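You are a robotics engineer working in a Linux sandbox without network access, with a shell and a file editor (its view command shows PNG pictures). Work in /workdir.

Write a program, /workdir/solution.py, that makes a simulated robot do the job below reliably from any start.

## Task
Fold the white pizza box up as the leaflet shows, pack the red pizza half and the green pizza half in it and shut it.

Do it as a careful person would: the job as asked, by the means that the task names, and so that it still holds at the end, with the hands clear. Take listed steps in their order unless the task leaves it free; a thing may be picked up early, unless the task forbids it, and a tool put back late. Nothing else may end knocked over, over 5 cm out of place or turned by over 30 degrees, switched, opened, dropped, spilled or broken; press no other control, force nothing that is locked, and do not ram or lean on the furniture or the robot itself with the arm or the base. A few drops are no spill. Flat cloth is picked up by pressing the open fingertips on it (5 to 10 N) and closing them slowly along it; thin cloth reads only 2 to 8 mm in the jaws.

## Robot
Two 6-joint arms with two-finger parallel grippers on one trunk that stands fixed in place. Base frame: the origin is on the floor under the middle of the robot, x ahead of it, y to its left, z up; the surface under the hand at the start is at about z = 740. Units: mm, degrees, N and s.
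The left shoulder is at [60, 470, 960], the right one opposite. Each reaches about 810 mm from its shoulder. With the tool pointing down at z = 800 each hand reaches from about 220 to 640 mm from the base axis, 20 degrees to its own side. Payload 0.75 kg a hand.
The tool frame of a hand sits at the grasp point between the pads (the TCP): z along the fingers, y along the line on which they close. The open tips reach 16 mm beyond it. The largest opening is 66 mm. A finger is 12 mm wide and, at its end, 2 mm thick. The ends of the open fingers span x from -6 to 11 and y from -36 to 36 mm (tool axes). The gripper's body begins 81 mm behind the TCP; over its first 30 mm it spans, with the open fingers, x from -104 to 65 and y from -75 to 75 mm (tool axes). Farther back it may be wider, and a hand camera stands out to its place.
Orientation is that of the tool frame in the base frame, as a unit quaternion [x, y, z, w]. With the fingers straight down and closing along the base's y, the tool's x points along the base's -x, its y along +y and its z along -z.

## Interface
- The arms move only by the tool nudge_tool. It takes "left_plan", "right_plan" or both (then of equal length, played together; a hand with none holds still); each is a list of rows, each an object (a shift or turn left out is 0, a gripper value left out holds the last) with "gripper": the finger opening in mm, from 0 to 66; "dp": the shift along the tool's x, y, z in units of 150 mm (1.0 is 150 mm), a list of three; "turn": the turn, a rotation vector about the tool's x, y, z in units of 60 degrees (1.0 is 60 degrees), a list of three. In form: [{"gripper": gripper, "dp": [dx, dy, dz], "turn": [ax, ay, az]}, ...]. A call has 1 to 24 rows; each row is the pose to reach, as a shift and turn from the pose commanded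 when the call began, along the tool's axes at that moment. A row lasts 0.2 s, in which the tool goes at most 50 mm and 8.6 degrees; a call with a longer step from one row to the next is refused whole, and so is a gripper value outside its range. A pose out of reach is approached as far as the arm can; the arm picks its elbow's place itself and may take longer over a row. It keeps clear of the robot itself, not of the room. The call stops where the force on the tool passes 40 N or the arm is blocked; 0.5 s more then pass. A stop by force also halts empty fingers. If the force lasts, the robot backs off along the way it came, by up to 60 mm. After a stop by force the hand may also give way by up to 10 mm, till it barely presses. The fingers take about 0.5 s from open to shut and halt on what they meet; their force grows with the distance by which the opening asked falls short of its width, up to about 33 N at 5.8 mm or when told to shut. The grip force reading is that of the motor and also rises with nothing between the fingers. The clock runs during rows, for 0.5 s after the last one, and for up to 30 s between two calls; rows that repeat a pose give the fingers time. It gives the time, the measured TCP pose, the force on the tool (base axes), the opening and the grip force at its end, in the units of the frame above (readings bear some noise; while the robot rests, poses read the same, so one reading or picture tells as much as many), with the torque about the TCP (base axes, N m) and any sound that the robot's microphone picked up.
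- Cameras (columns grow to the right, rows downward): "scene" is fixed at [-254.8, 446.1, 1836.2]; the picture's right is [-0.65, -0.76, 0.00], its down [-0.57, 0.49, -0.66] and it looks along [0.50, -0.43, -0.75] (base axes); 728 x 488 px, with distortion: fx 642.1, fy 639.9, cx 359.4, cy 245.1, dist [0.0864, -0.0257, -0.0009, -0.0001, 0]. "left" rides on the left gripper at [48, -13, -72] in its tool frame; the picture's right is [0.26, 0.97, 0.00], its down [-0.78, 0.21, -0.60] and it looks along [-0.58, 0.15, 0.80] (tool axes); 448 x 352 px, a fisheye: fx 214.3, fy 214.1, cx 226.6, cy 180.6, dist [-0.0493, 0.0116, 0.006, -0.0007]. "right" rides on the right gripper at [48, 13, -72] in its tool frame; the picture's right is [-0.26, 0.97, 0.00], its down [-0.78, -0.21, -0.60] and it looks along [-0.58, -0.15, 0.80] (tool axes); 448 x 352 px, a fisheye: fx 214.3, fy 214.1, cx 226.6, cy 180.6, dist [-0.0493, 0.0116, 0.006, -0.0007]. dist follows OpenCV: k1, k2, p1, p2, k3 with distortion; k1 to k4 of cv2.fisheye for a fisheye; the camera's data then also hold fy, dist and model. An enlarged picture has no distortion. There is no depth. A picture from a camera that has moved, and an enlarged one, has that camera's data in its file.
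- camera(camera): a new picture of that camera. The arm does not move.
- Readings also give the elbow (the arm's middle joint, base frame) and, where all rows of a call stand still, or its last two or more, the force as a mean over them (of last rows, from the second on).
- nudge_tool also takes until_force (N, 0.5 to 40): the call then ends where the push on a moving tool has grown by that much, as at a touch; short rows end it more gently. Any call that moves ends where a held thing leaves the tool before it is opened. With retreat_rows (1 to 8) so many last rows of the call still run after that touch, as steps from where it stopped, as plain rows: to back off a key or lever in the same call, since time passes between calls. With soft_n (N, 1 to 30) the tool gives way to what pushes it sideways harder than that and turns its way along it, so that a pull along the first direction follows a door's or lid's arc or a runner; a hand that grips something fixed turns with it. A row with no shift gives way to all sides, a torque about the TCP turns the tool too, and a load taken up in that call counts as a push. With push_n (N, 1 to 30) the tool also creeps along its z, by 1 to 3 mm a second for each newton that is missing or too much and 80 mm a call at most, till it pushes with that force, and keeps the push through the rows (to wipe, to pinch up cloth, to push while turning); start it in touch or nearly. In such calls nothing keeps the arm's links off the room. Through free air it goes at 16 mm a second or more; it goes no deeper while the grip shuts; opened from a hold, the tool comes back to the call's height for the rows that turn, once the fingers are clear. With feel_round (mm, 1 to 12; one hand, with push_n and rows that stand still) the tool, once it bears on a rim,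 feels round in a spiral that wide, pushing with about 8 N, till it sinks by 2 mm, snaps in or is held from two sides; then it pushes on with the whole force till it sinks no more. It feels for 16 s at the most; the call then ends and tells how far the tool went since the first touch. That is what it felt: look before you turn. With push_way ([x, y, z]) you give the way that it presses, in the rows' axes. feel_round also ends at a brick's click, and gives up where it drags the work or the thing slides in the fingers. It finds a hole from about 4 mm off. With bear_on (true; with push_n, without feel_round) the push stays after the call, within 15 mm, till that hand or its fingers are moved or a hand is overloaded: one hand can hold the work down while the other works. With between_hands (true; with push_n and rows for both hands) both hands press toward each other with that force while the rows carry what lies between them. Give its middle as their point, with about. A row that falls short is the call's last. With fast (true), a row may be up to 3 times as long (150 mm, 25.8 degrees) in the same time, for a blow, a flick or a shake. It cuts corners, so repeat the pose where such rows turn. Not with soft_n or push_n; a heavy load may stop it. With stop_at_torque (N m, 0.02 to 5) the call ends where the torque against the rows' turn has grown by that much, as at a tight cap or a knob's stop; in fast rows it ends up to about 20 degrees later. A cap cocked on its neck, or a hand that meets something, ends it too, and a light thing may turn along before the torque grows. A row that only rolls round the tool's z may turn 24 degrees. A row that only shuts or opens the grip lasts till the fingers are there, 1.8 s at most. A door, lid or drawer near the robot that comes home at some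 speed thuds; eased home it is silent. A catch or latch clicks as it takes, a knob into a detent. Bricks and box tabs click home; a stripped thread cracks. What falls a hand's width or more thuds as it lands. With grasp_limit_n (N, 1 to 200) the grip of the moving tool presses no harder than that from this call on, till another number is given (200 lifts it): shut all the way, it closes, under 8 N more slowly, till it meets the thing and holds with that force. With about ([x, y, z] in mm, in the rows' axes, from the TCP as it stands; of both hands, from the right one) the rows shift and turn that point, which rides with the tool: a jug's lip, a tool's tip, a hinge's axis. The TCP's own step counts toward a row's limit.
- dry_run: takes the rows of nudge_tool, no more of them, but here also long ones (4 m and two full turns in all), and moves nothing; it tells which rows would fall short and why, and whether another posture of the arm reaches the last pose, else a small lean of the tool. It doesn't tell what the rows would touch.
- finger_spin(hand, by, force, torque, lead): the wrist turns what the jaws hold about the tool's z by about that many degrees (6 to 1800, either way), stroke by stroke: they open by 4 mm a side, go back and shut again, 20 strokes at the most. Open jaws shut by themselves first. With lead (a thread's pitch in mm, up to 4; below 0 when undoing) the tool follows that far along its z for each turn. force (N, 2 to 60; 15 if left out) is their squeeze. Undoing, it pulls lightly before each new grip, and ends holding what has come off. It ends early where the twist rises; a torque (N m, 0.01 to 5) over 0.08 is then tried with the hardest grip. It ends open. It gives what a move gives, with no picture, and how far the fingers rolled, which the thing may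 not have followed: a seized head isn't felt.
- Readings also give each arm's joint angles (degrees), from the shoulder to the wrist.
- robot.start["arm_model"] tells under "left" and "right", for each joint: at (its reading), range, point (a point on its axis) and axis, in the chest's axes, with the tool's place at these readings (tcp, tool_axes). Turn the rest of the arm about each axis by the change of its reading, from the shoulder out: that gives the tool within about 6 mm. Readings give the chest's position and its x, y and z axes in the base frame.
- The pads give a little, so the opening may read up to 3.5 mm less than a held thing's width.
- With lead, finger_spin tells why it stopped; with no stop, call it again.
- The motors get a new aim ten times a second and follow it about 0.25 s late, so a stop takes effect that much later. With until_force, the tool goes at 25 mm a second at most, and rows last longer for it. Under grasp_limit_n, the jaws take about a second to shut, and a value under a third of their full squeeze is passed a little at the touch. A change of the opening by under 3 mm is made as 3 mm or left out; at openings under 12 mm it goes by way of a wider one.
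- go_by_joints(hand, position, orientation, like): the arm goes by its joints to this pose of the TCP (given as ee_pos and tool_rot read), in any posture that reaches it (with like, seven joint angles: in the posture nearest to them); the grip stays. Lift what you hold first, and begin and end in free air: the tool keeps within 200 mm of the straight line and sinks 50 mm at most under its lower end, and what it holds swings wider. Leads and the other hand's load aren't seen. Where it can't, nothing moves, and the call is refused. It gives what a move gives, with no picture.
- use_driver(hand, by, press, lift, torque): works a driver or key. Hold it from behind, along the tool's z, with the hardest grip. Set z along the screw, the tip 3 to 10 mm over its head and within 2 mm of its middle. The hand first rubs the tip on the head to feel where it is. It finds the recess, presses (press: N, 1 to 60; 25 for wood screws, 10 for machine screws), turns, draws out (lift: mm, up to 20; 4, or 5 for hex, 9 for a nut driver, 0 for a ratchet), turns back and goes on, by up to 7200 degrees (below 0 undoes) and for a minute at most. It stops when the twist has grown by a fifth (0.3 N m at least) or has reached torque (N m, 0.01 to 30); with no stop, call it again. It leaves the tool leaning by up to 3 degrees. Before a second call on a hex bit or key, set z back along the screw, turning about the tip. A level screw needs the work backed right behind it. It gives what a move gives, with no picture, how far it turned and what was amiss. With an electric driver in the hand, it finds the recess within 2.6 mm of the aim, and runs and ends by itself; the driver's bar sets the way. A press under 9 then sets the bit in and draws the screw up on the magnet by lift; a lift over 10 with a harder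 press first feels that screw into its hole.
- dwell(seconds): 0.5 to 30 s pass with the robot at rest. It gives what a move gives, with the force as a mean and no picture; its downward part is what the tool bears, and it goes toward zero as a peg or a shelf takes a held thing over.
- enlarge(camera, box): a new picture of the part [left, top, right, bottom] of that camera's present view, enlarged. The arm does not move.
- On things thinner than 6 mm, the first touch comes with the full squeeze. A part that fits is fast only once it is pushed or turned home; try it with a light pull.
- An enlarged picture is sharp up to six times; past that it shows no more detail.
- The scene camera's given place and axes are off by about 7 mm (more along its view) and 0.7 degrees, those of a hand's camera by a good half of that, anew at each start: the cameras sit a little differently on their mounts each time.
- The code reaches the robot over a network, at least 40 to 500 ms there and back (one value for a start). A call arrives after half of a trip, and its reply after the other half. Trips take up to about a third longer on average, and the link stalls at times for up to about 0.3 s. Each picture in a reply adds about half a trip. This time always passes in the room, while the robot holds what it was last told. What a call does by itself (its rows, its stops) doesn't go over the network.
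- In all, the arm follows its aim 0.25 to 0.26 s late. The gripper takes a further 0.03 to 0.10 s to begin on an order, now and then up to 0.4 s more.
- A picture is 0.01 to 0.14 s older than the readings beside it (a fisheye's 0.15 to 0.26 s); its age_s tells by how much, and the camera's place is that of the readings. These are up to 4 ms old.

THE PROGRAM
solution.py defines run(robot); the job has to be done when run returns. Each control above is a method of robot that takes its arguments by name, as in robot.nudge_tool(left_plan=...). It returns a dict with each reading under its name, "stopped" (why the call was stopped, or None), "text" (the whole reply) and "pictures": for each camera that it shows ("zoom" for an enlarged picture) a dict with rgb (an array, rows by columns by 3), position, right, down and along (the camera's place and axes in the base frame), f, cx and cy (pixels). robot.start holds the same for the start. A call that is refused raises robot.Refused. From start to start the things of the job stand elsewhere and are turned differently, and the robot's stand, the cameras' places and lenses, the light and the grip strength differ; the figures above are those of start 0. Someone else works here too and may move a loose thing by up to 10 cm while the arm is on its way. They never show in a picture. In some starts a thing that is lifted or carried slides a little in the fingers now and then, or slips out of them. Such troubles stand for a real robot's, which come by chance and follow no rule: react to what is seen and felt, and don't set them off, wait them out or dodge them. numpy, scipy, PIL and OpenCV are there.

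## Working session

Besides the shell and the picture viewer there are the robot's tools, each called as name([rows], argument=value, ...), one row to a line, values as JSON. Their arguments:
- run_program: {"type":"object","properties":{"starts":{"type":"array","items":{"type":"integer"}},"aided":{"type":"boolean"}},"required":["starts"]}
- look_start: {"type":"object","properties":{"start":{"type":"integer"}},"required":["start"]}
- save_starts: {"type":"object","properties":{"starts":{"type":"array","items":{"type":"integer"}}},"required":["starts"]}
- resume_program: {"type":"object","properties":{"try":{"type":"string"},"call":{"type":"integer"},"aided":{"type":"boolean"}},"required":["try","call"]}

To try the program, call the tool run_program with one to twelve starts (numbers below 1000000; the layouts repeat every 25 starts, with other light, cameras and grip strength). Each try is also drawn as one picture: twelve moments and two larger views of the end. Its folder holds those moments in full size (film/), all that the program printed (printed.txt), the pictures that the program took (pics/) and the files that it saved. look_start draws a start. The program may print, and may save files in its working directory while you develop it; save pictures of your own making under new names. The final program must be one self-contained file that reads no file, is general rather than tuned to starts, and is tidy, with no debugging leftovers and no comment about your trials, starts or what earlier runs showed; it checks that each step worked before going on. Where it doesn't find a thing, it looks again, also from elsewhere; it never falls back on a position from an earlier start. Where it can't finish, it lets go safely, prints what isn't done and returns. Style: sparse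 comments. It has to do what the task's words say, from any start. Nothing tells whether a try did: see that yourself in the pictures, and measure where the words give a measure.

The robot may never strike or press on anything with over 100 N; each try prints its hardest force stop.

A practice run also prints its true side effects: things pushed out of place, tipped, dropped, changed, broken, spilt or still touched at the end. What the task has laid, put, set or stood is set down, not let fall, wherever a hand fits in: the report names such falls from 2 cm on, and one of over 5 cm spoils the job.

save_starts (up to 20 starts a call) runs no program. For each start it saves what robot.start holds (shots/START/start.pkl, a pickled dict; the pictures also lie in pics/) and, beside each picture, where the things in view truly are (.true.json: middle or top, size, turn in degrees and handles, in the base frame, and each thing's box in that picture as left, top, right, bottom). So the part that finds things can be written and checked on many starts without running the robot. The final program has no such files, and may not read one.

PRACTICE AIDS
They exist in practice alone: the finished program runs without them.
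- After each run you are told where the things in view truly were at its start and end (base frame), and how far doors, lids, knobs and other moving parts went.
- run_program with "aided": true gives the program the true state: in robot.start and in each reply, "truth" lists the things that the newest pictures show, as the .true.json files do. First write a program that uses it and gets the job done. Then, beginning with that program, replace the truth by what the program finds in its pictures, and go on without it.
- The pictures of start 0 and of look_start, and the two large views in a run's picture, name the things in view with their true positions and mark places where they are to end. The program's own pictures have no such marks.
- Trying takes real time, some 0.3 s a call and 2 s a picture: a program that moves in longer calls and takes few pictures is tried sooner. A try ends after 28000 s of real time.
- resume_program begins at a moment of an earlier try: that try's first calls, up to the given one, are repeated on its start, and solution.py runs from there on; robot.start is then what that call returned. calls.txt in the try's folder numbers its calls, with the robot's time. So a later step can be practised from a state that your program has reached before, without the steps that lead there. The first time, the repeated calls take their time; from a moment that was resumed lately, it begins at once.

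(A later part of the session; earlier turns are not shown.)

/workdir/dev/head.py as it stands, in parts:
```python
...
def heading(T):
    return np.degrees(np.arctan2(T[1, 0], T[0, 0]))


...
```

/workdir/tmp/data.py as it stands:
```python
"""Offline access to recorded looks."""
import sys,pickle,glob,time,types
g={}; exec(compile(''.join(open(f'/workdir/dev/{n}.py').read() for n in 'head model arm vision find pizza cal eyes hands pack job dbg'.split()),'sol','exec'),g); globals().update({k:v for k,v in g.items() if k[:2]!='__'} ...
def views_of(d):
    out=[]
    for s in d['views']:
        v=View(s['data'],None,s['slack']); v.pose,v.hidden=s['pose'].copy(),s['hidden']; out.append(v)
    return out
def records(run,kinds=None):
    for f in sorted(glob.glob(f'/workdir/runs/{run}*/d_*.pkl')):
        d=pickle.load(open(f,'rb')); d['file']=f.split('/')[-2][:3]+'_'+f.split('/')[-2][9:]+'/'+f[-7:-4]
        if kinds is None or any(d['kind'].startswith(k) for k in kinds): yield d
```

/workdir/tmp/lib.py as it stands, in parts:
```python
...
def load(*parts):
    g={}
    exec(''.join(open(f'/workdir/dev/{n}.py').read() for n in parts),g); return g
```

```bash
cd /workdir
python3 tmp/log.py 068_start208 red | grep -v -E "withdr" | head -16 | cut -c1-215; python3 - <<'EOF'
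import sys; sys.path.insert(0,'/workdir/tmp')
from data import *
L=pickle.load(open('runs/068_start208/log.pkl','rb'))
for e in L:
    if e['now']=='red' and 'halves' in e and 'red' in e['halves']: print(e['n'],e['where'][:12],e['halves']['red'][:3,3],'%.0f'%heading(e['halves']['red']),end='; ')
for d in records('068_start208',['sight','place','red']):
    if d['after']['halves']: print('\n',d['file'],d['kind'],{n:(T[:3,3],round(heading(T))) for n,T in d['after']['halves'].items()},{n:(T[:3,3],round(heading(T))) for n,T in d['halves'].items()})
EOF
python3 tmp/log.py 068_start208 bearL | grep -v -E "withdr|hover" | head -16 | cut -c1-215
```

```text
502 hover:999      | l tip 1 245 202 err 2 0 2 P 0 0 0 F 6 -4 0 w66 || -1 -1 
503 hover:999      | r tip 260 -33 182 err -1 0 4 P 0 0 0 F -12 -12 -2 w66 || -1 -1 
504 pack:1356      | r tip 265 -28 64 err -0 1 2 P 0 0 0 F 5 4 1 w66 || -1 -1 
505 pack:1356      | r tip 264 -28 62 err -0 1 1 P 0 0 0 F 12 13 -4 w66 || -1 -1 
507 pack:1359      | r tip 266 -27 40 err -1 2 5 P 0 0 0 F 2 2 2 w66 || -1 -1 
508 pack:1359      | r tip 267 -26 39 err -0 2 4 P 0 0 0 F -1 -1 2 w66 || -1 -1 
509 pack:1359      | r tip 268 -28 37 err 1 1 2 P 0 0 0 F -7 -6 2 w66 || -1 -1 
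510 pack:1359      | r tip 267 -30 34 err -0 -1 -1 P 0 0 0 F -11 -11 3 w66 || -1 -1 
511 pack:1360      | r tip 268 -28 17 err 1 0 2 P 0 0 0 F -13 -13 6 w66 || -1 -1 
512 pack:1360      | r tip 268 -28 17 err 1 1 2 P 0 0 0 F 13 15 -3 w66 || -1 -1 
513 pack:1360      | r tip 268 -28 17 err 1 1 2 P 0 0 0 F 3 3 0 w66 || -1 -1 
514 pack:1360      | r tip 268 -28 17 err 1 0 1 P 0 0 0 F 12 14 -0 w66 || -1 -1 
515 pack:1362      | r tip 267 -31 13 err 0 -2 -2 P 0 0 0 F -13 -14 4 w0 || -1 -1 
516 pack:1374      | r tip 267 -28 15 err -0 1 0 P 0 0 0 F 12 11 -2 w52 || -1 -1 
517 hover:998      | l tip -1 245 200 err -0 -0 -0 P 0 0 0 F 1 1 3 w66 | r tip 262 -31 168 err -1 1 -10 P 0 0 0 F -1 -2 -5 w53 || -1 -1 
518 hover:999      | l tip -40 80 215 err -1 0 0 P 0 0 0 F -3 7 -2 w66 | r tip -40 -170 216 err 1 -0 1 P 0 0 0 F 5 5 1 w53 || -1 -1 
502 hover:999<pa [608.3 -17.  748. ] 91; 503 hover:999<pa [608.3 -17.  748. ] 91; 504 pack:1356 [608.3 -17.  748. ] 91; 505 pack:1356 [608.3 -17.  748. ] 91; 506 hand_view:87 [608.3 -17.  748. ] 91; 507 pack:1359 [608.3 -17.  748. ] 91; 508 pack:1359 [608.3 -17.  748. ] 91; 509 pack:1359 [608.3 -17.  748. ] 91; 510 pack:1359 [608.3 -17.  748. ] 91; 511 pack:1360 [609.2 -16.  748. ] 91; 512 pack:1360 [610.2 -16.  748. ] 91; 513 pack:1360 [610.2 -16.  748. ] 91; 514 pack:1360 [610.2 -16.  748. ] 91; 515 pack:1362 [656.5 -31.2 748. ] 50; 516 pack:1374 [656.6 -38.2 748. ] 50; 517 hover:998<wi [656.7 -39.2 748. ] 50; 518 hover:999<wi [656.7 -39.2 748. ] 50; 519 withdraw:101 [656.7 -39.2 748. ] 50; 520 hand_view:87 [656.7 -39.2 748. ] 50; 521 hand_view:87 [656.7 -39.2 748. ] 50; 522 hover:999<wi [656.7 -39.2 748. ] 50; 523 withdraw:101 [656.7 -39.2 748. ] 50; 524 hand_view:87 [656.7 -39.2 748. ] 50; 525 hand_view:87 [656.7 -39.2 748. ] 50; 526 hover:999<wi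 [656.7 -39.2 748. ] 50; 527 withdraw:101 [656.7 -39.2 748. ] 50; 
 068_208/051 place {'red': (array([608. , -18.5, 748.2]), 89), 'green': (array([ 608.4, -108.4,  749.7]), -90)} {'red': (array([608.3, -17. , 748. ]), 91), 'green': (array([ 609.8, -107. ,  748. ]), -89)}

 068_208/052 sight red {'red': (array([608. , -18.5, 748.2]), 89), 'green': (array([ 608.4, -108.4,  749.7]), -90)} {'red': (array([608.3, -17. , 748. ]), 91), 'green': (array([ 609.8, -107. ,  748. ]), -89)}

 068_208/053 red {'red': (array([655.4, -41. , 747.9]), 51), 'green': (array([ 610.5, -109. ,  749.6]), -89)} {'red': (array([656.7, -39.2, 748. ]), 50), 'green': (array([ 611.8, -108. ,  748. ]), -89)}

 068_208/054 red {'red': (array([655.4, -41. , 747.9]), 51), 'green': (array([ 610.5, -109. ,  749.6]), -89)} {'red': (array([656.7, -39.2, 748. ]), 50), 'green': (array([ 611.8, -108. ,  748. ]), -89)}
173 pin:1139       | l tip -0 49 16 err -0 -2 1 P 0 0 0 F -0 -0 3 w0 || 0 1 
174 pin:1139       | l tip -1 50 14 err -1 -1 -1 P 0 0 0 F 2 -5 -2 w0 || 0 1 
175 pin:1139       | l tip -1 51 14 err -1 0 -2 P 0 0 0 F 4 -5 -5 w0 || 0 1 
176 pin:1139       | l tip -1 51 14 err -1 0 -2 P 0 0 0 F 3 -4 -5 w0 || 0 1 
177 pin:1141       | l tip 2 51 5 err 2 1 -0 P 0 0 -20 F 2 -1 21 w0 || 0 1 
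178 pin:1142       | r tip 96 -89 58 err -2 -2 0 P 0 0 0 F -13 -11 1 w30 || 0 1 
179 pin:1142       | r tip 96 -88 57 err -2 -2 -1 P 0 0 0 F -11 -10 0 w30 || 0 1 
180 pin:1142       | r tip 97 -88 57 err -1 -2 -1 P 0 0 0 F -3 -2 1 w30 || 0 1 
181 pin:1142       | r tip 96 -88 54 err -3 -2 -3 P 0 0 0 F -12 -9 1 w30 || 0 1 
183 fold_ear:1420  | r tip 105 -86 30 err 7 -0 14 P 0 0 0 F -5 -6 13 w30 || 0 1 bearL=-39 sideL=86
184 fold_ear:1420  | r tip 105 -86 30 err 7 -0 14 P 0 0 0 F 1 -3 13 w29 || 0 1 
185 fold_ear:1420  | r tip 105 -87 30 err 7 -1 14 P 0 0 0 F -3 -6 14 w30 || 0 1 
186 fold_ear:1420  | r tip 107 -86 29 err 9 -0 13 P 0 0 0 F 2 -1 10 w29 || 0 1 sideL=83
187 fold_ear:1422  | r tip 31 -93 3 err 8 -8 -8 P -1 3 -0 F 15 1 -1 w31 | l tip -1 51 5 err -1 0 0 P 0 -1 -20 F 1 1 17 w0 || -15 2 bearL=22 sideL=85
188 fold_ear:1423  stopped in row 4 (right hand): the held thing left the tool;
189 fold_ear:1423  | r tip 50 -34 14 err 4 -2 4 P 3 2 0 F -4 -4 3 w11 | l tip -2 51 5 err -2 0 -0 P -1 -1 -20 F -2 6 31 w0 || -20 4 sideL=98 bearL=-4
```

```bash
cd /workdir && wc -l dev/*.py && cat mk
```

```text
   250 dev/arm.py
    79 dev/cal.py
    50 dev/dbg.py
   137 dev/eyes.py
   104 dev/find.py
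   175 dev/hands.py
   104 dev/head.py
   292 dev/job.py
   111 dev/lab.py
    85 dev/model.py
   122 dev/pack.py
    67 dev/pizza.py
    13 dev/plot.py
   264 dev/vision.py
   388 dev/work.py
  2241 total
#!/usr/bin/env python3
"""mk [@run/ck] [final] [NAME=value ...]: builds solution.py (with the dev harness unless 'final')"""
import sys,base64,py_compile,glob,pickle
args=sys.argv[1:]; ck=[a[1:] for a in args if a[0]=='@']
parts='head model arm vision find pizza cal eyes hands pack job'.split()+([] if 'final' in args else ['dbg','lab'])
text=''.join(open(f'/workdir/dev/{n}.py').read() for n in parts)+''.join('\n'+a for a in args if '=' in a)
if ck:
    run,name=ck[0].split('/')
    f=glob.glob(f'/workdir/runs/{run}*/ck_{name}.pkl')[0]; raw=open(f,'rb').read()
    text+=f"\nSTATE='{base64.b64encode(raw).decode()}'\n"
    s=pickle.loads(raw); d=f.rsplit('/',1)[0]
    calls=[l.split() for l in open(d+'/calls.txt')]
    print(d.split('/')[-1],'call',s['calls'],'clock',s['clock'],[c for c in calls if c and c[0]==str(s['calls'])])
open('/workdir/solution.py','w').write(text); py_compile.compile('/workdir/solution.py')
```

```bash
cd /workdir && cat dev/job.py
```

```text
# ---------------------------------------------------------------- the job
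LOCKED = dict.fromkeys(('front', 'top', 'inner', 'sideL', 'sideR', 'fearL', 'fearR'), 90.0)


class Job(Packing):
    def __init__(self, robot):
        super().__init__(robot)
        self.tries = Counter()

    def overfold(self, name, angle):
        """Card keeps about 0.6 of a fold, so it is folded far past its aim, and a little farther if that fell short."""
        return angle + 4 * (self.box.angles[name] > .52 * angle)

    def fold_side(self, name, fully):
        sign, upto = 1 if name == 'sideL' else -1, self.overfold(name, 158) if fully else 134
        self.fold_panel(self.left, name, 0, 44.7, facing(self.box, (-5 * sign, -22), (0, 1)), upto, 24,
                        (max(-42 * sign, 288 - self.box.pose[0, 3]), -7), (4 * sign, 31), 21)

    def fold_ear(self, name):
        box, sign = self.box, 1 if name[-1] == 'L' else -1
        arm = self.left if name[0] == 'f' else self.right
        crease, end, start = Crease(box, name, 88 * sign), arm.side, min(box.angles[name] - 12, 60)
        angles = np.r_[np.linspace(start, 72, 10), np.linspace(88, self.overfold(name, 150), 7)]
        poses = []
        for a in angles:
            lean = sign * np.interp(a, (45, 90, 150), (-4, 0, 18)), -end * np.interp(a, (0, 90, 150), (4, 22, 25))
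            R = facing(box, lean, (0, end))
            finger = (15 if a < 80 else 6) * np.sign(R[:, 1] @ box.pose[:3, 0] * sign)
            poses.append(tool_at(crease.at(a, 45 + 3 * end, 1 + 4 * abs(sind(a))), R, finger))
        self.pin(arm, shifted(poses[0], 42 * UP), 30, (0, -92 if end > 0 else 55), (0, 30 * end))
        self.bot.reach({arm: poses[0]})
        path = [(T, 3 * crease.out(a + 90)) for a, T in zip(angles, poses)]
        self.work(arm, path[:10], step=8)
        self.work(arm, path[10:], grip={arm: 12}, step=8)
        self.bot.call('dwell', seconds=5)
        away = shifted(poses[-3], 25 * crease.out(angles[-3]))
        self.work(arm, [poses[-3], away, shifted(away, 50 * UP)])

    def on_inner(self, front, roll, lean=20, width=66, force=4.0, radius=28):
        """The rear fingertip on the inner wall, when that has been rolled so far over the front wall."""
        top = min(.72 * roll, 95)
        crease = Crease(self.box.copy(front=front, top=top), 'inner')
        R = facing(self.box, (8, -lean), (-1, 0))
        return tool_at(crease.at(roll - top, radius), R, -width / 2), force * crease.out(roll - top + 90)

    def roll_front(self):
        """Raises the front wall and rolls the inner wall over it, till both stand between the open fingers."""
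        box, arm = self.box, self.left
        crease, flat = Crease(box, 'front'), box.angles['front'] + box.angles['top'] + box.angles['inner'] < 12
        R, steep = facing(box, (8, -33), (-1, 0)), facing(box, (12, -5), (-1, 0))
        under = [tip_at(crease.at(0, r) + 2 * UP, R) for r in (105, 90)]
        start = tip_at(crease.at(0, 99) + 15 * UP, steep, 33) if flat else shifted(under[0], 28 * UP)
        self.pin(arm, start, 66 * flat, (0, -30), (-10, 33), 18)
        if flat:
            if not any(self.scoop(arm, Crease(box, 'top'), 50.3, steep, 16, 42) for _ in range(3)):
                raise Retry('the edge did not come up')
            self.bot.move({arm: shifted(under[0], 28 * UP)}, {arm: 0})
        self.bot.reach({arm: under[0]})
        self.work(arm, under[1:] + [self.on_inner(a, 0, 33 - a / 9, 0, 2, 33 - a / 7.5) for a in range(10, 91, 10)], step=8)
        for width in range(11, 67, 11):
            self.work(arm, [self.on_inner(90, 0, 23, width, 3, 21)], grip={arm: width}, step=3)
        self.work(arm, [self.on_inner(90, roll, 23 - roll / 40, radius=np.interp(roll, (45, 120), (21, 33)))
                        for roll in range(15, 121, 15)], step=6)
        for roll, lean, width, radius in ((120, 14, 56, 33), (125, 9, 47, 36), (135, 6, 41, 41)):
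            self.work(arm, [self.on_inner(88, roll, lean, width, 1, radius)], grip={arm: width}, step=3, rest=2)

    def catch_front(self):
        """Does the same for a front wall that has sprung back with the inner wall already curled."""
        box, arm = self.box, self.left

        def behind(angle, radius, lean, width):
            return tool_at(Crease(box, 'front').at(angle, radius), facing(box, (8, -lean), (-1, 0)), width / 2)

        start = tool_at(self.at(0, 126, 8), facing(box, (8, -30), (-1, 0)), 33)
        self.pin(arm, shifted(start, 45 * UP), 66, (0, -45), (-10, 33), 18)
        self.work(arm, [start] + [behind(a, 38, 30, 66) for a in range(20, 91, 10)], step=6)
        for radius, lean, width in ((38, 30, 56), (38, 30, 47), (30, 22, 41), (20, 12, 38)):
            self.work(arm, [behind(89, radius, lean, width)], grip={arm: width}, step=3, rest=2)

    def fold_front(self):
        box, arm = self.box, self.left
        (self.catch_front if box.angles['top'] + box.angles['inner'] > 65 else self.roll_front)()
        self.work(arm, [self.on_inner(88, 148, 4, 36, 1, 45)], grip={arm: 36}, step=3, rest=2)
        # The tabs drag on the base: squeeze low and lift a little till both walls meet, then push them home.
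        R = facing(box, (8, -4), (-1, 0))
        try:
            for width, lift in [(27, 0)] + [(0, lift) for lift in (3, 6, 9, 12, 12, 15, 15, 18)]:
                T = tool_at(self.at(0, 70.5 - (width or arm.width - 3) / 2, 9), R)
                self.work(arm, [(T, lift * UP)], grip={arm: width}, step=3, rest=4)
                if arm.width < 11:
                    break
            T = tool_at(self.at(0, 66, 9), R)
            if 6 < arm.width < 13:
                self.work(arm, [(T, -12 * UP), (T, -25 * UP)], step=3, rest=5)
            self.work(arm, [T], rest=1)
        finally:
            self.bot.move({arm: arm.goal}, {arm: max(26, arm.width + 8)}, rest=3)
        self.work(arm, [shifted(T, 60 * UP)])

    def press_front(self):
        """Presses the wall's top down: in the middle, and over each tab if they have not both clicked."""
        arm, x = self.left, (-35, 0, 35)[self.tries['top'] % 3]
        T = tip_at(self.at(x, 62, 48), facing(self.box, (5, 0), (0, 1)))
        self.hover({arm: T}, {arm: 0})
        self.confirm(arm)
        self.bot.reach({arm: shifted(T, 10 * UP)})
        self.bot.move({arm: [T, (T, -24 * UP)]}, step=4, rest=5)
        self.bot.move({arm: T}, step=8)

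    def fold_wing(self, name):
        sign = 1 if name == 'wingL' else -1
        self.fold_panel(self.right, name, -182, 36.7, facing(self.box, (-5 * sign, 22), (0, -1)), self.overfold(name, 156), 12,
                        (max(-38 * sign, 294 - self.box.pose[0, 3]), -170), (6 * sign, -32), 20)

    def fold_flap(self):
        """The flap is folded only to a right angle: its spring is what keeps the lid shut."""
        self.fold_panel(self.right, 'flap', 0, 36.7, facing(self.box, (8, 5), (-1, 0)), 98, 66,
                        (0, -128), (0, -33), 18)

    def behind_lid(self, back, lid, radius, finger, force=2.0, lean=33):
        crease = Crease(self.box.copy(back=back), 'lid')
        return tool_at(crease.at(lid, radius, 1), facing(self.box, (5, lean), (-1, 0)), finger), force * crease.out(lid + 90)

    def raise_back(self):
        box, arm = self.box, self.right
        R, forward = facing(box, (5, 33), (-1, 0)), box.pose[:3, 1]

        def under_flap(angle):
            return tool_at(Crease(box.copy(back=.65 * angle, lid=.35 * angle), 'flap').at(58, 9), R, -33)

        self.pin(arm, shifted(under_flap(0), -30 * forward), 66, (0, -8), (0, -28), 18)
        self.work(arm, [shifted(under_flap(0), -4 * forward)] + [(under_flap(a), 7 * forward + UP) for a in range(0, 41, 4)], step=8)
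        low = tool_at(self.at(0, -262, 4), R, -33)
        self.work(arm, [shifted(under_flap(25), -6 * forward), shifted(under_flap(12), -14 * forward), low])
        arc = [self.behind_lid(.65 * a, .35 * a, 112, -33) for a in range(10, 111, 10)]
        self.work(arm, [shifted(low, 36 * forward)] + arc, step=12)
        self.bot.call('dwell', seconds=2)
        self.work(arm, [T for T, _ in arc[:2:-1]], step=20)
        self.work(arm, [shifted(arm.goal, -80 * R[:, 2] - 5 * forward)])

    def cupping(self, lid, force=3.0):
        """The open right hand with one fingertip behind the back wall and the other on the lid."""
        lean = np.interp(lid, (63, 90), (33, 24))
        return self.behind_lid(90, lid, (66 * cosd(lean) - 1.5) / sind(lid), 33, force, lean)

    def shut(self):
        box, arm, left = self.box, self.right, self.left
        forward = box.pose[:3, 1]
        arc = [(.65 * a, .35 * a, 112) for a in range(40, 91, 10)] + [(75, 28, 85), (88, 32, 55), (90, 40, 55), (90, 50, 55)]
        R = facing(box, (5, -25), (-1, 0))
        T = tip_at(self.at(0, 69, 48), facing(box, (5, -35), (-1, 0)))
        start = shifted(self.behind_lid(*arc[0], 33)[0], -50 * forward)
        self.hover({left: T, arm: start}, {left: 0, arm: 66})
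        self.confirm(left, arm)
        self.bot.reach({left: shifted(T, 10 * UP), arm: start}, rest=1)
        self.confirm(left)
        self.holder = left, T, 14
        self.bot.move({left: [T, (T, -14 * UP)]}, step=5)
        self.work(arm, [self.behind_lid(*step, 33, 3) for step in arc] + [self.cupping(57)], step=8)
        self.holder = None
        self.bot.move({left: [T, shifted(T, 4 * UP), tool_at(self.at(0, 95, 62), R)]}, step=8)

        def tucking(lid, flap, below, force):
            return tool_at(Crease(box.copy(back=90, lid=lid), 'flap').at(flap, 36.7, 2) - below * UP, R), -force * forward

        self.bot.move({arm: self.cupping(63)}, step=4)
        self.bot.move({left: [tucking(63, flap, -8, (flap - 55) / 10) for flap in (55, 65, 80, 95, 102)]}, step=4)
        for lid, z in ((68, 56), (73, 52), (78, 50), (83, 50)):
            self.bot.move({left: (tool_at(self.at(0, 58, z), R), -4 * forward), arm: self.cupping(lid, 7)}, step=3, rest=1)
        self.bot.move({left: [shifted(left.goal, 8 * forward + 8 * UP), shifted(left.goal, 35 * forward + 25 * UP)]}, step=8)
        self.bot.move({arm: self.cupping(90, 6)}, step=3, rest=5)
        T = self.cupping(90)[0]
        self.bot.move({arm: [T, shifted(T, 10 * UP - 10 * forward), shifted(T, 60 * UP - 20 * forward)]}, step=6)

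    def near_room(self):
        """How far out the box must stand for the hands to work between it and the robot's stand."""
        errors = [0.0]
        for arm, y in ((self.left, 27), (self.right, -30)):
            T = tool_at([272, y, TABLE], tilted((5, -22 * arm.side), (arm.side, 0, 0)))
            rail = apply(T, [0, 0, -90])
            errors.append((rail - apply(inv(arm.error(posture(arm, T))), rail))[0])
        return 367 + max(errors)

    def short(self, name, angle):
        """Whether a crease is not yet folded far enough; a little less will do once it has been folded again."""
        return self.box.angles[name] < angle - 2 * max(0, self.tries[name] - 1)

    def next_step(self):
        """What is to be done next, how, and between which x and at which y the box has to stand for it."""
        a, x = self.box.angles, self.near_room()
        near, far, anywhere = (x, x + 9), (min(self.board - 150, x), min(self.board - 138, x + 16)), (330, 390)
        if a['inner'] < 75 or a['front'] < 70:
            # A side that is folded all the way bends its ears outward, and those need room before the board.
            if a['sideL'] < 60:
                return 'sideL', partial(self.fold_side, 'sideL', x + 128 < self.board), far, 27
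            for end, span in (('R', near), ('L', far)):
                if self.short('side' + end, 87) and max(a['fear' + end], a['bear' + end]) < 45:
                    return 'side' + end, partial(self.fold_side, 'side' + end, True), span, 27
                for name in ('bear' + end, 'fear' + end):
                    if self.short(name, 80):
                        return name, partial(self.fold_ear, name), span, 27
            return 'front', self.fold_front, anywhere, 27
        if self.tries['top'] < (1 if self.locked else 4):
            return 'top', self.press_front, anywhere, 27
        if not self.lid_up():
            for name, span in (('wingL', np.add(far, (-10, 10))), ('wingR', np.add(near, (-8, 4)))):
                if self.short(name, 88):
                    return name, partial(self.fold_wing, name), span, 98
            return ('flap', self.fold_flap, anywhere, 98) if self.short('flap', 47) else ('back', self.raise_back, anywhere, 98)
        red, green = self.halves['red'], self.halves['green']
        if not self.tries['lid']:
            if not red.packed(self.box):
                return 'red', partial(self.pack, red, 5), (325, 335), 10
            if not green.packed(self.box):
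                if apply(inv(self.box.pose), red.pose[:3, 3])[0] < SLOT - 5:
                    return 'aside', partial(self.shift_aside, red), (325, 340), 10
                return 'green', partial(self.pack, green, -37), (325, 340), 10
        if not self.is_shut():
            return 'lid', self.shut, (315, 350), 10

    def lid_up(self):
        return self.box.angles['back'] + self.box.angles['lid'] > 25

    def is_shut(self):
        a = self.box.angles
        return a['back'] + a['lid'] > 174 and min(a['wingL'], a['wingR'], a['flap']) > 60

    def outcome(self, name):
        """The box as a step should leave it, and the creases that the step works on."""
        if name in ('sideL', 'sideR'):
            ears = 'fear' + name[-1], 'bear' + name[-1]
            return self.box.copy(**{name: 93}, **dict.fromkeys(ears, -38)), (name, *ears)
        if name in ('front', 'top'):
            return self.box.copy(**LOCKED), ('front',)
        if name == 'back':
            return self.box.copy(back=41, lid=4), ('back',)
        if name == 'lid':
            return self.box.copy(back=87, lid=95, flap=84, wingL=90, wingR=90), ('back',)
        if name in HINGES:
            return self.box.copy(**{name: 55 if name == 'flap' else 91}), (name,)
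        return self.box, ()

    def do(self):
        while step := self.next_step():
            name, action, (low, high), y = step
            target = planar((low + high) / 2, y, 0)
            off = abs(gap(self.box.pose, target))
            if off[0] > (high - low) / 2 or off[1] > 12 or off[5] > 4:
                move = self.carry if self.box.angles['sideL'] > 60 else self.drag
                self.step('place', partial(move, target), Box(target, self.box.angles), ())
            else:
                self.step(name, action, *self.outcome(name))

    def step(self, name, action, expected, worked):
        """Does one step and looks at what came of it."""
        self.tries.update([name, 'all'])
        if self.tries[name] > (30 if name == 'place' else 6) or self.tries['all'] > 80:
            raise Failed(f'the step "{name}" keeps failing')
        try:
            action()
            self.doubted = None
        except Retry as reason:
            print(f'{name}: {reason}')
            self.tries[name] -= isinstance(reason, Moved)
        if self.holder:
            with suppress(Retry):
                self.release()
        if self.bot.heard.count('click') > 1:
            self.locked = LOCKED
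        views = self.look([expected.copy(**self.locked), self.box.copy(**self.locked)], worked)
        if self.lid_up() and not self.tries['lid']:
            self.look_for_halves(views)

    def undone(self):
        packed = [name for name, half in self.halves.items() if self.tries['lid'] or half.packed(self.box)]
        parts = {'folding the box': self.lid_up(), 'clicking the tabs home': self.locked, 'packing the red half': 'red' in packed,
                 'packing the green half': 'green' in packed, 'shutting the box': self.is_shut()}
        return [part for part, done in parts.items() if not done]


def run(robot):
    job = Job(robot)
    try:
        job.survey()
        job.do()
    except Failed as reason:
        print(f'Giving up: {reason}.')
        with suppress(Failed):
            job.withdraw(job.lookout(330, -20, 260))
    print(f'Not done: {", ".join(job.undone())}.' if job.undone() else 'The box is folded, packed and shut.')
```

```bash
cd /workdir && cat dev/hands.py
```

```text
# ---------------------------------------------------------------- handling card
def facing(box, lean, x):
    """Tool axes with the fingers leaning by these angles toward the box's X and Y, and the tool's x along about x."""
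    z = unit([np.tan(np.radians(lean[0])), np.tan(np.radians(lean[1])), -1])
    return box.pose[:3, :3] @ frame(z, np.cross(z, [*x, 0]))


def tip_at(point, R, finger=0.0):
    """The tool's pose with the lowest corner of the shut tips, or of one finger's inner face, at a point."""
    corners = block((-1.4, 8.2), [finger] if finger else (-2, 2), [16.5]) @ R.T
    weights = np.exp(-corners[:, 2] * 2)
    low = weights @ corners / weights.sum()
    return pose(point - [low[0], low[1], corners[:, 2].min()], R)


class Crease:
    """A place on a crease: where its panel's outer face lies at each angle."""

    def __init__(self, box, name, along=0.0):
        parent, (x, y), (u, v), _ = PANELS[name]
        T, self.name = box.panels()[parent], name
        self.origin = apply(T, [x if u else along, y if v else along, 0])
        self.flat, self.inside = T[:3, :3] @ [u, v, 0], T[:3, 2]

    def out(self, angle):
        return cosd(angle) * self.flat + sind(angle) * self.inside

    def at(self, angle, radius, off=0.0):
        return self.origin + radius * self.out(angle) - (CARD / 2 + off) * self.out(angle + 90)

    def outer(self, R, width):
        """Where along the tool's y the finger is that stands farther out on the flat panel."""
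        return np.sign(R[:, 1] @ self.flat) * width / 2


class Hands(Eyes):
    """The ways in which the two hands work on card."""

    holder = None

    def pin(self, worker, start, width, spot, lean, force=20.0, height=CARD):
        """Pins the box down with one hand's shut fingertips and brings the other hand to its start."""
        holder = self.bot.other(worker)
        T = tip_at(self.at(*spot, height), facing(self.box, lean, (0, -holder.side)))
        self.hover({holder: T, worker: start}, {holder: 0, worker: width})
        self.confirm(holder, worker)
        self.bot.reach({holder: shifted(T, 10 * UP)})
        self.holder = holder, T, force
        self.bot.move({holder: [T, (T, -force * UP)]}, step=5)
        self.bot.reach({worker: start}, rest=1)
        self.confirm(worker)

    def release(self):
        arm, self.holder = self.holder[0], None
        worker = self.bot.other(arm)
        self.bot.move({arm: [arm.goal, shifted(arm.goal, 12 * UP)], worker: worker.goal}, step=8)

    def work(self, arm, path, **options):
        """A move of one hand while the other pins the box and takes up half of the push."""
        path = [p if isinstance(p, tuple) else (p, np.zeros(3)) for p in path]
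        holder, T, force = self.holder
        self.bot.move({arm: path, holder: [(T, -.5 * push * [1, 1, 0] - force * UP) for _, push in path]}, **options)

    def scoop(self, arm, crease, length, R, push=16.0, upto=31):
        """Lifts a flat panel's edge by friction till its crease keeps a bend. Tells whether the finger kept the edge."""
        out, finger, edge = crease.flat, crease.outer(R, arm.width), crease.at(0, length)

        def beside(x, z):
            return tip_at(edge + x * out + z * UP, R, finger)

        def where():
            return (apply(arm.true, TIP + [0, finger, 0]) - edge) @ np.c_[out, UP]

        self.bot.reach({arm: beside(4, 12)}, within=2)
        self.work(arm, [beside(4, 0), (beside(4, 0), -6 * UP), (beside(-2, 0), -7 * out - 7 * UP),
                        (beside(-1, 0), -push * out - 7 * UP)], step=5)
        before, risen = where(), 0
        path = [(beside(-1, 0), -push * out - UP)]
        for angle in range(4, 65, 4):
            path.append((beside(length * (cosd(angle) - 1) - 1, length * sind(angle)), -push * out + 2 * UP))
            if angle < 24 or angle % 8:
                continue
            self.work(arm, path, step=2)
            path, (x, z) = [], where()
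            if before[0] - x - length + np.sqrt(max(length ** 2 - z ** 2, 0)) > 7:
                break
            risen = np.degrees(np.arcsin(min(1, (z - before[1]) / length)))
            if risen > upto:
                break
        self.work(arm, [beside(0, z), beside(10, z)])
        return risen > upto - 7

    def turn_up(self, arm, crease, length, R, start, upto, width):
        """Gets behind a panel's raised edge, turns it over its crease and holds it there till the fold has set."""
        out = crease.flat

        def behind(angle, opening):
            depth = np.interp(angle, (35, 65), (min(10, length * sind(start)), 10))
            point = crease.at(angle, length) - depth * crease.out(max(angle, 80))
            push = 4 * crease.out(angle + 90) - max(0, 16 - angle / 4.5) * crease.out(angle)
            return tip_at(point, R, crease.outer(R, opening)), push

        outside, touch = (tip_at(crease.at(0, r), R, crease.outer(R, 66)) for r in (length + 5, length * cosd(start)))
        self.bot.reach({arm: shifted(outside, 8 * UP)}, within=2)
        if start < 45:
            self.work(arm, [outside, (outside, -5 * UP), (touch, -8 * out - 5 * UP), (touch, -14 * out - 3 * UP)], step=5)
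        self.work(arm, [behind(a, 66) for a in np.linspace(min(start + 5, 60), 70, 9)], step=4)
        # The opening narrows about the standing tool, so that the working finger never backs off.
        self.work(arm, [(arm.goal, arm.push)], grip={arm: width}, rest=2)
        reached = np.degrees(np.arctan2(length * sind(70) - 10, length * cosd(70) - 33 + width / 2))
        extra = np.zeros(3)
        for leg in np.split(np.linspace(reached + 8, upto, 9), 3):
            extra += np.clip(.5 * gap(arm.true, arm.goal)[:3] @ out, -2, 3) * out
            self.work(arm, [(T, push + extra) for T, push in (behind(a, width) for a in leg)], step=6)
        T, push = arm.goal, arm.push
        for extra in range(2, 21, 2):
            if gap(arm.true, T)[:3] @ crease.out(upto + 90) < 1 or arm.force[2] > 26:
                break
            self.work(arm, [(T, push + extra * crease.out(upto + 90))], rest=6)
        self.bot.call('dwell', seconds=5)
        away = shifted(T, (upto < 120) * 25 * out)
        self.work(arm, [away, shifted(away, 10 * UP), shifted(away, 50 * UP)])

    def fold_panel(self, arm, name, along, length, R, upto, width, spot, lean, force):
        """Folds a panel up off the table while the other hand pins its neighbour at a spot."""
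        crease, start = Crease(self.box, name, along), self.box.angles[name]
        self.pin(arm, tip_at(crease.at(0, length + 5) + 15 * UP, R, crease.outer(R, 66)), 66, spot, lean, force)
        if start < 10:
            if not any(self.scoop(arm, crease, length, R) for _ in range(3)):
                return
            start = 14
        self.turn_up(arm, Crease(self.box, name, along + 10 * arm.side * (name != 'flap')), length, R, start, upto, width)

    def drag(self, target):
        """Drags the flat blank by the friction of both hands' fingertips."""
        paths = {}
        for arm, y in ((self.left, 90), (self.right, -190)):
            nearest = min(apply(T, [0, y, 0])[0] for T in (self.box.pose, target))
            points = [apply(blend(self.box.pose, target, t), (np.clip(305 - nearest, 0, 60), y, CARD)) for t in np.linspace(0, 1, 5)]
            for lean in (20, 12, 4, 30):
                poses = [tip_at(point, tilted((5, -lean * arm.side), (arm.side, 0, 0))) for point in points]
                if arm.follows(poses, 22):
                    break
            push = 4 * unit(points[-1] - points[0]) - 10 * UP
            paths[arm] = [poses[0], (poses[0], -10 * UP)] + [(T, push) for T in poses]
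        self.hover({arm: path[0] for arm, path in paths.items()}, dict.fromkeys(paths, 0))
        self.confirm(self.left, self.right)
        self.bot.reach({arm: shifted(path[0], 10 * UP) for arm, path in paths.items()})
        self.bot.move(paths, step=8, rest=1)
        for _ in range(3):
            lags = {arm: (apply(arm.goal, TIP) - arm.tip) * [1, 1, 0] for arm in paths}
            if max(map(np.linalg.norm, lags.values())) < 2:
                break
            self.bot.move({arm: (arm.goal, arm.push + np.clip(.6 * lag, -3, 3)) for arm, lag in lags.items()}, rest=1)
        self.bot.move({arm: [(arm.goal, -10 * UP), arm.goal, shifted(arm.goal, 15 * UP)] for arm in paths}, step=8)

    def carry(self, target):
        """Takes the box by a standing wall and slides it to a new place."""
        arm = self.left
        if self.box.angles['inner'] > 75:
            T = tool_at(self.at(0, 65.5, 22), facing(self.box, (5, -2), (-1, 0)))
        else:
            angle = self.box.angles['sideL']
            T = tool_at(Crease(self.box, 'sideL').at(angle, 28, -1.5), facing(self.box, (angle - 90, -15), (0, 1)))
        self.hover({arm: T}, {arm: 30})
        self.bot.reach({arm: shifted(T, 45 * UP)}, rest=1)
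        self.confirm(arm)
        self.bot.reach({arm: T})
        self.bot.move({arm: T}, {arm: 0}, rest=4)
        try:
            self.bot.reach({arm: target @ inv(self.box.pose) @ T}, step=10)
        finally:
            self.bot.move({arm: arm.goal}, {arm: 30}, rest=3)
```

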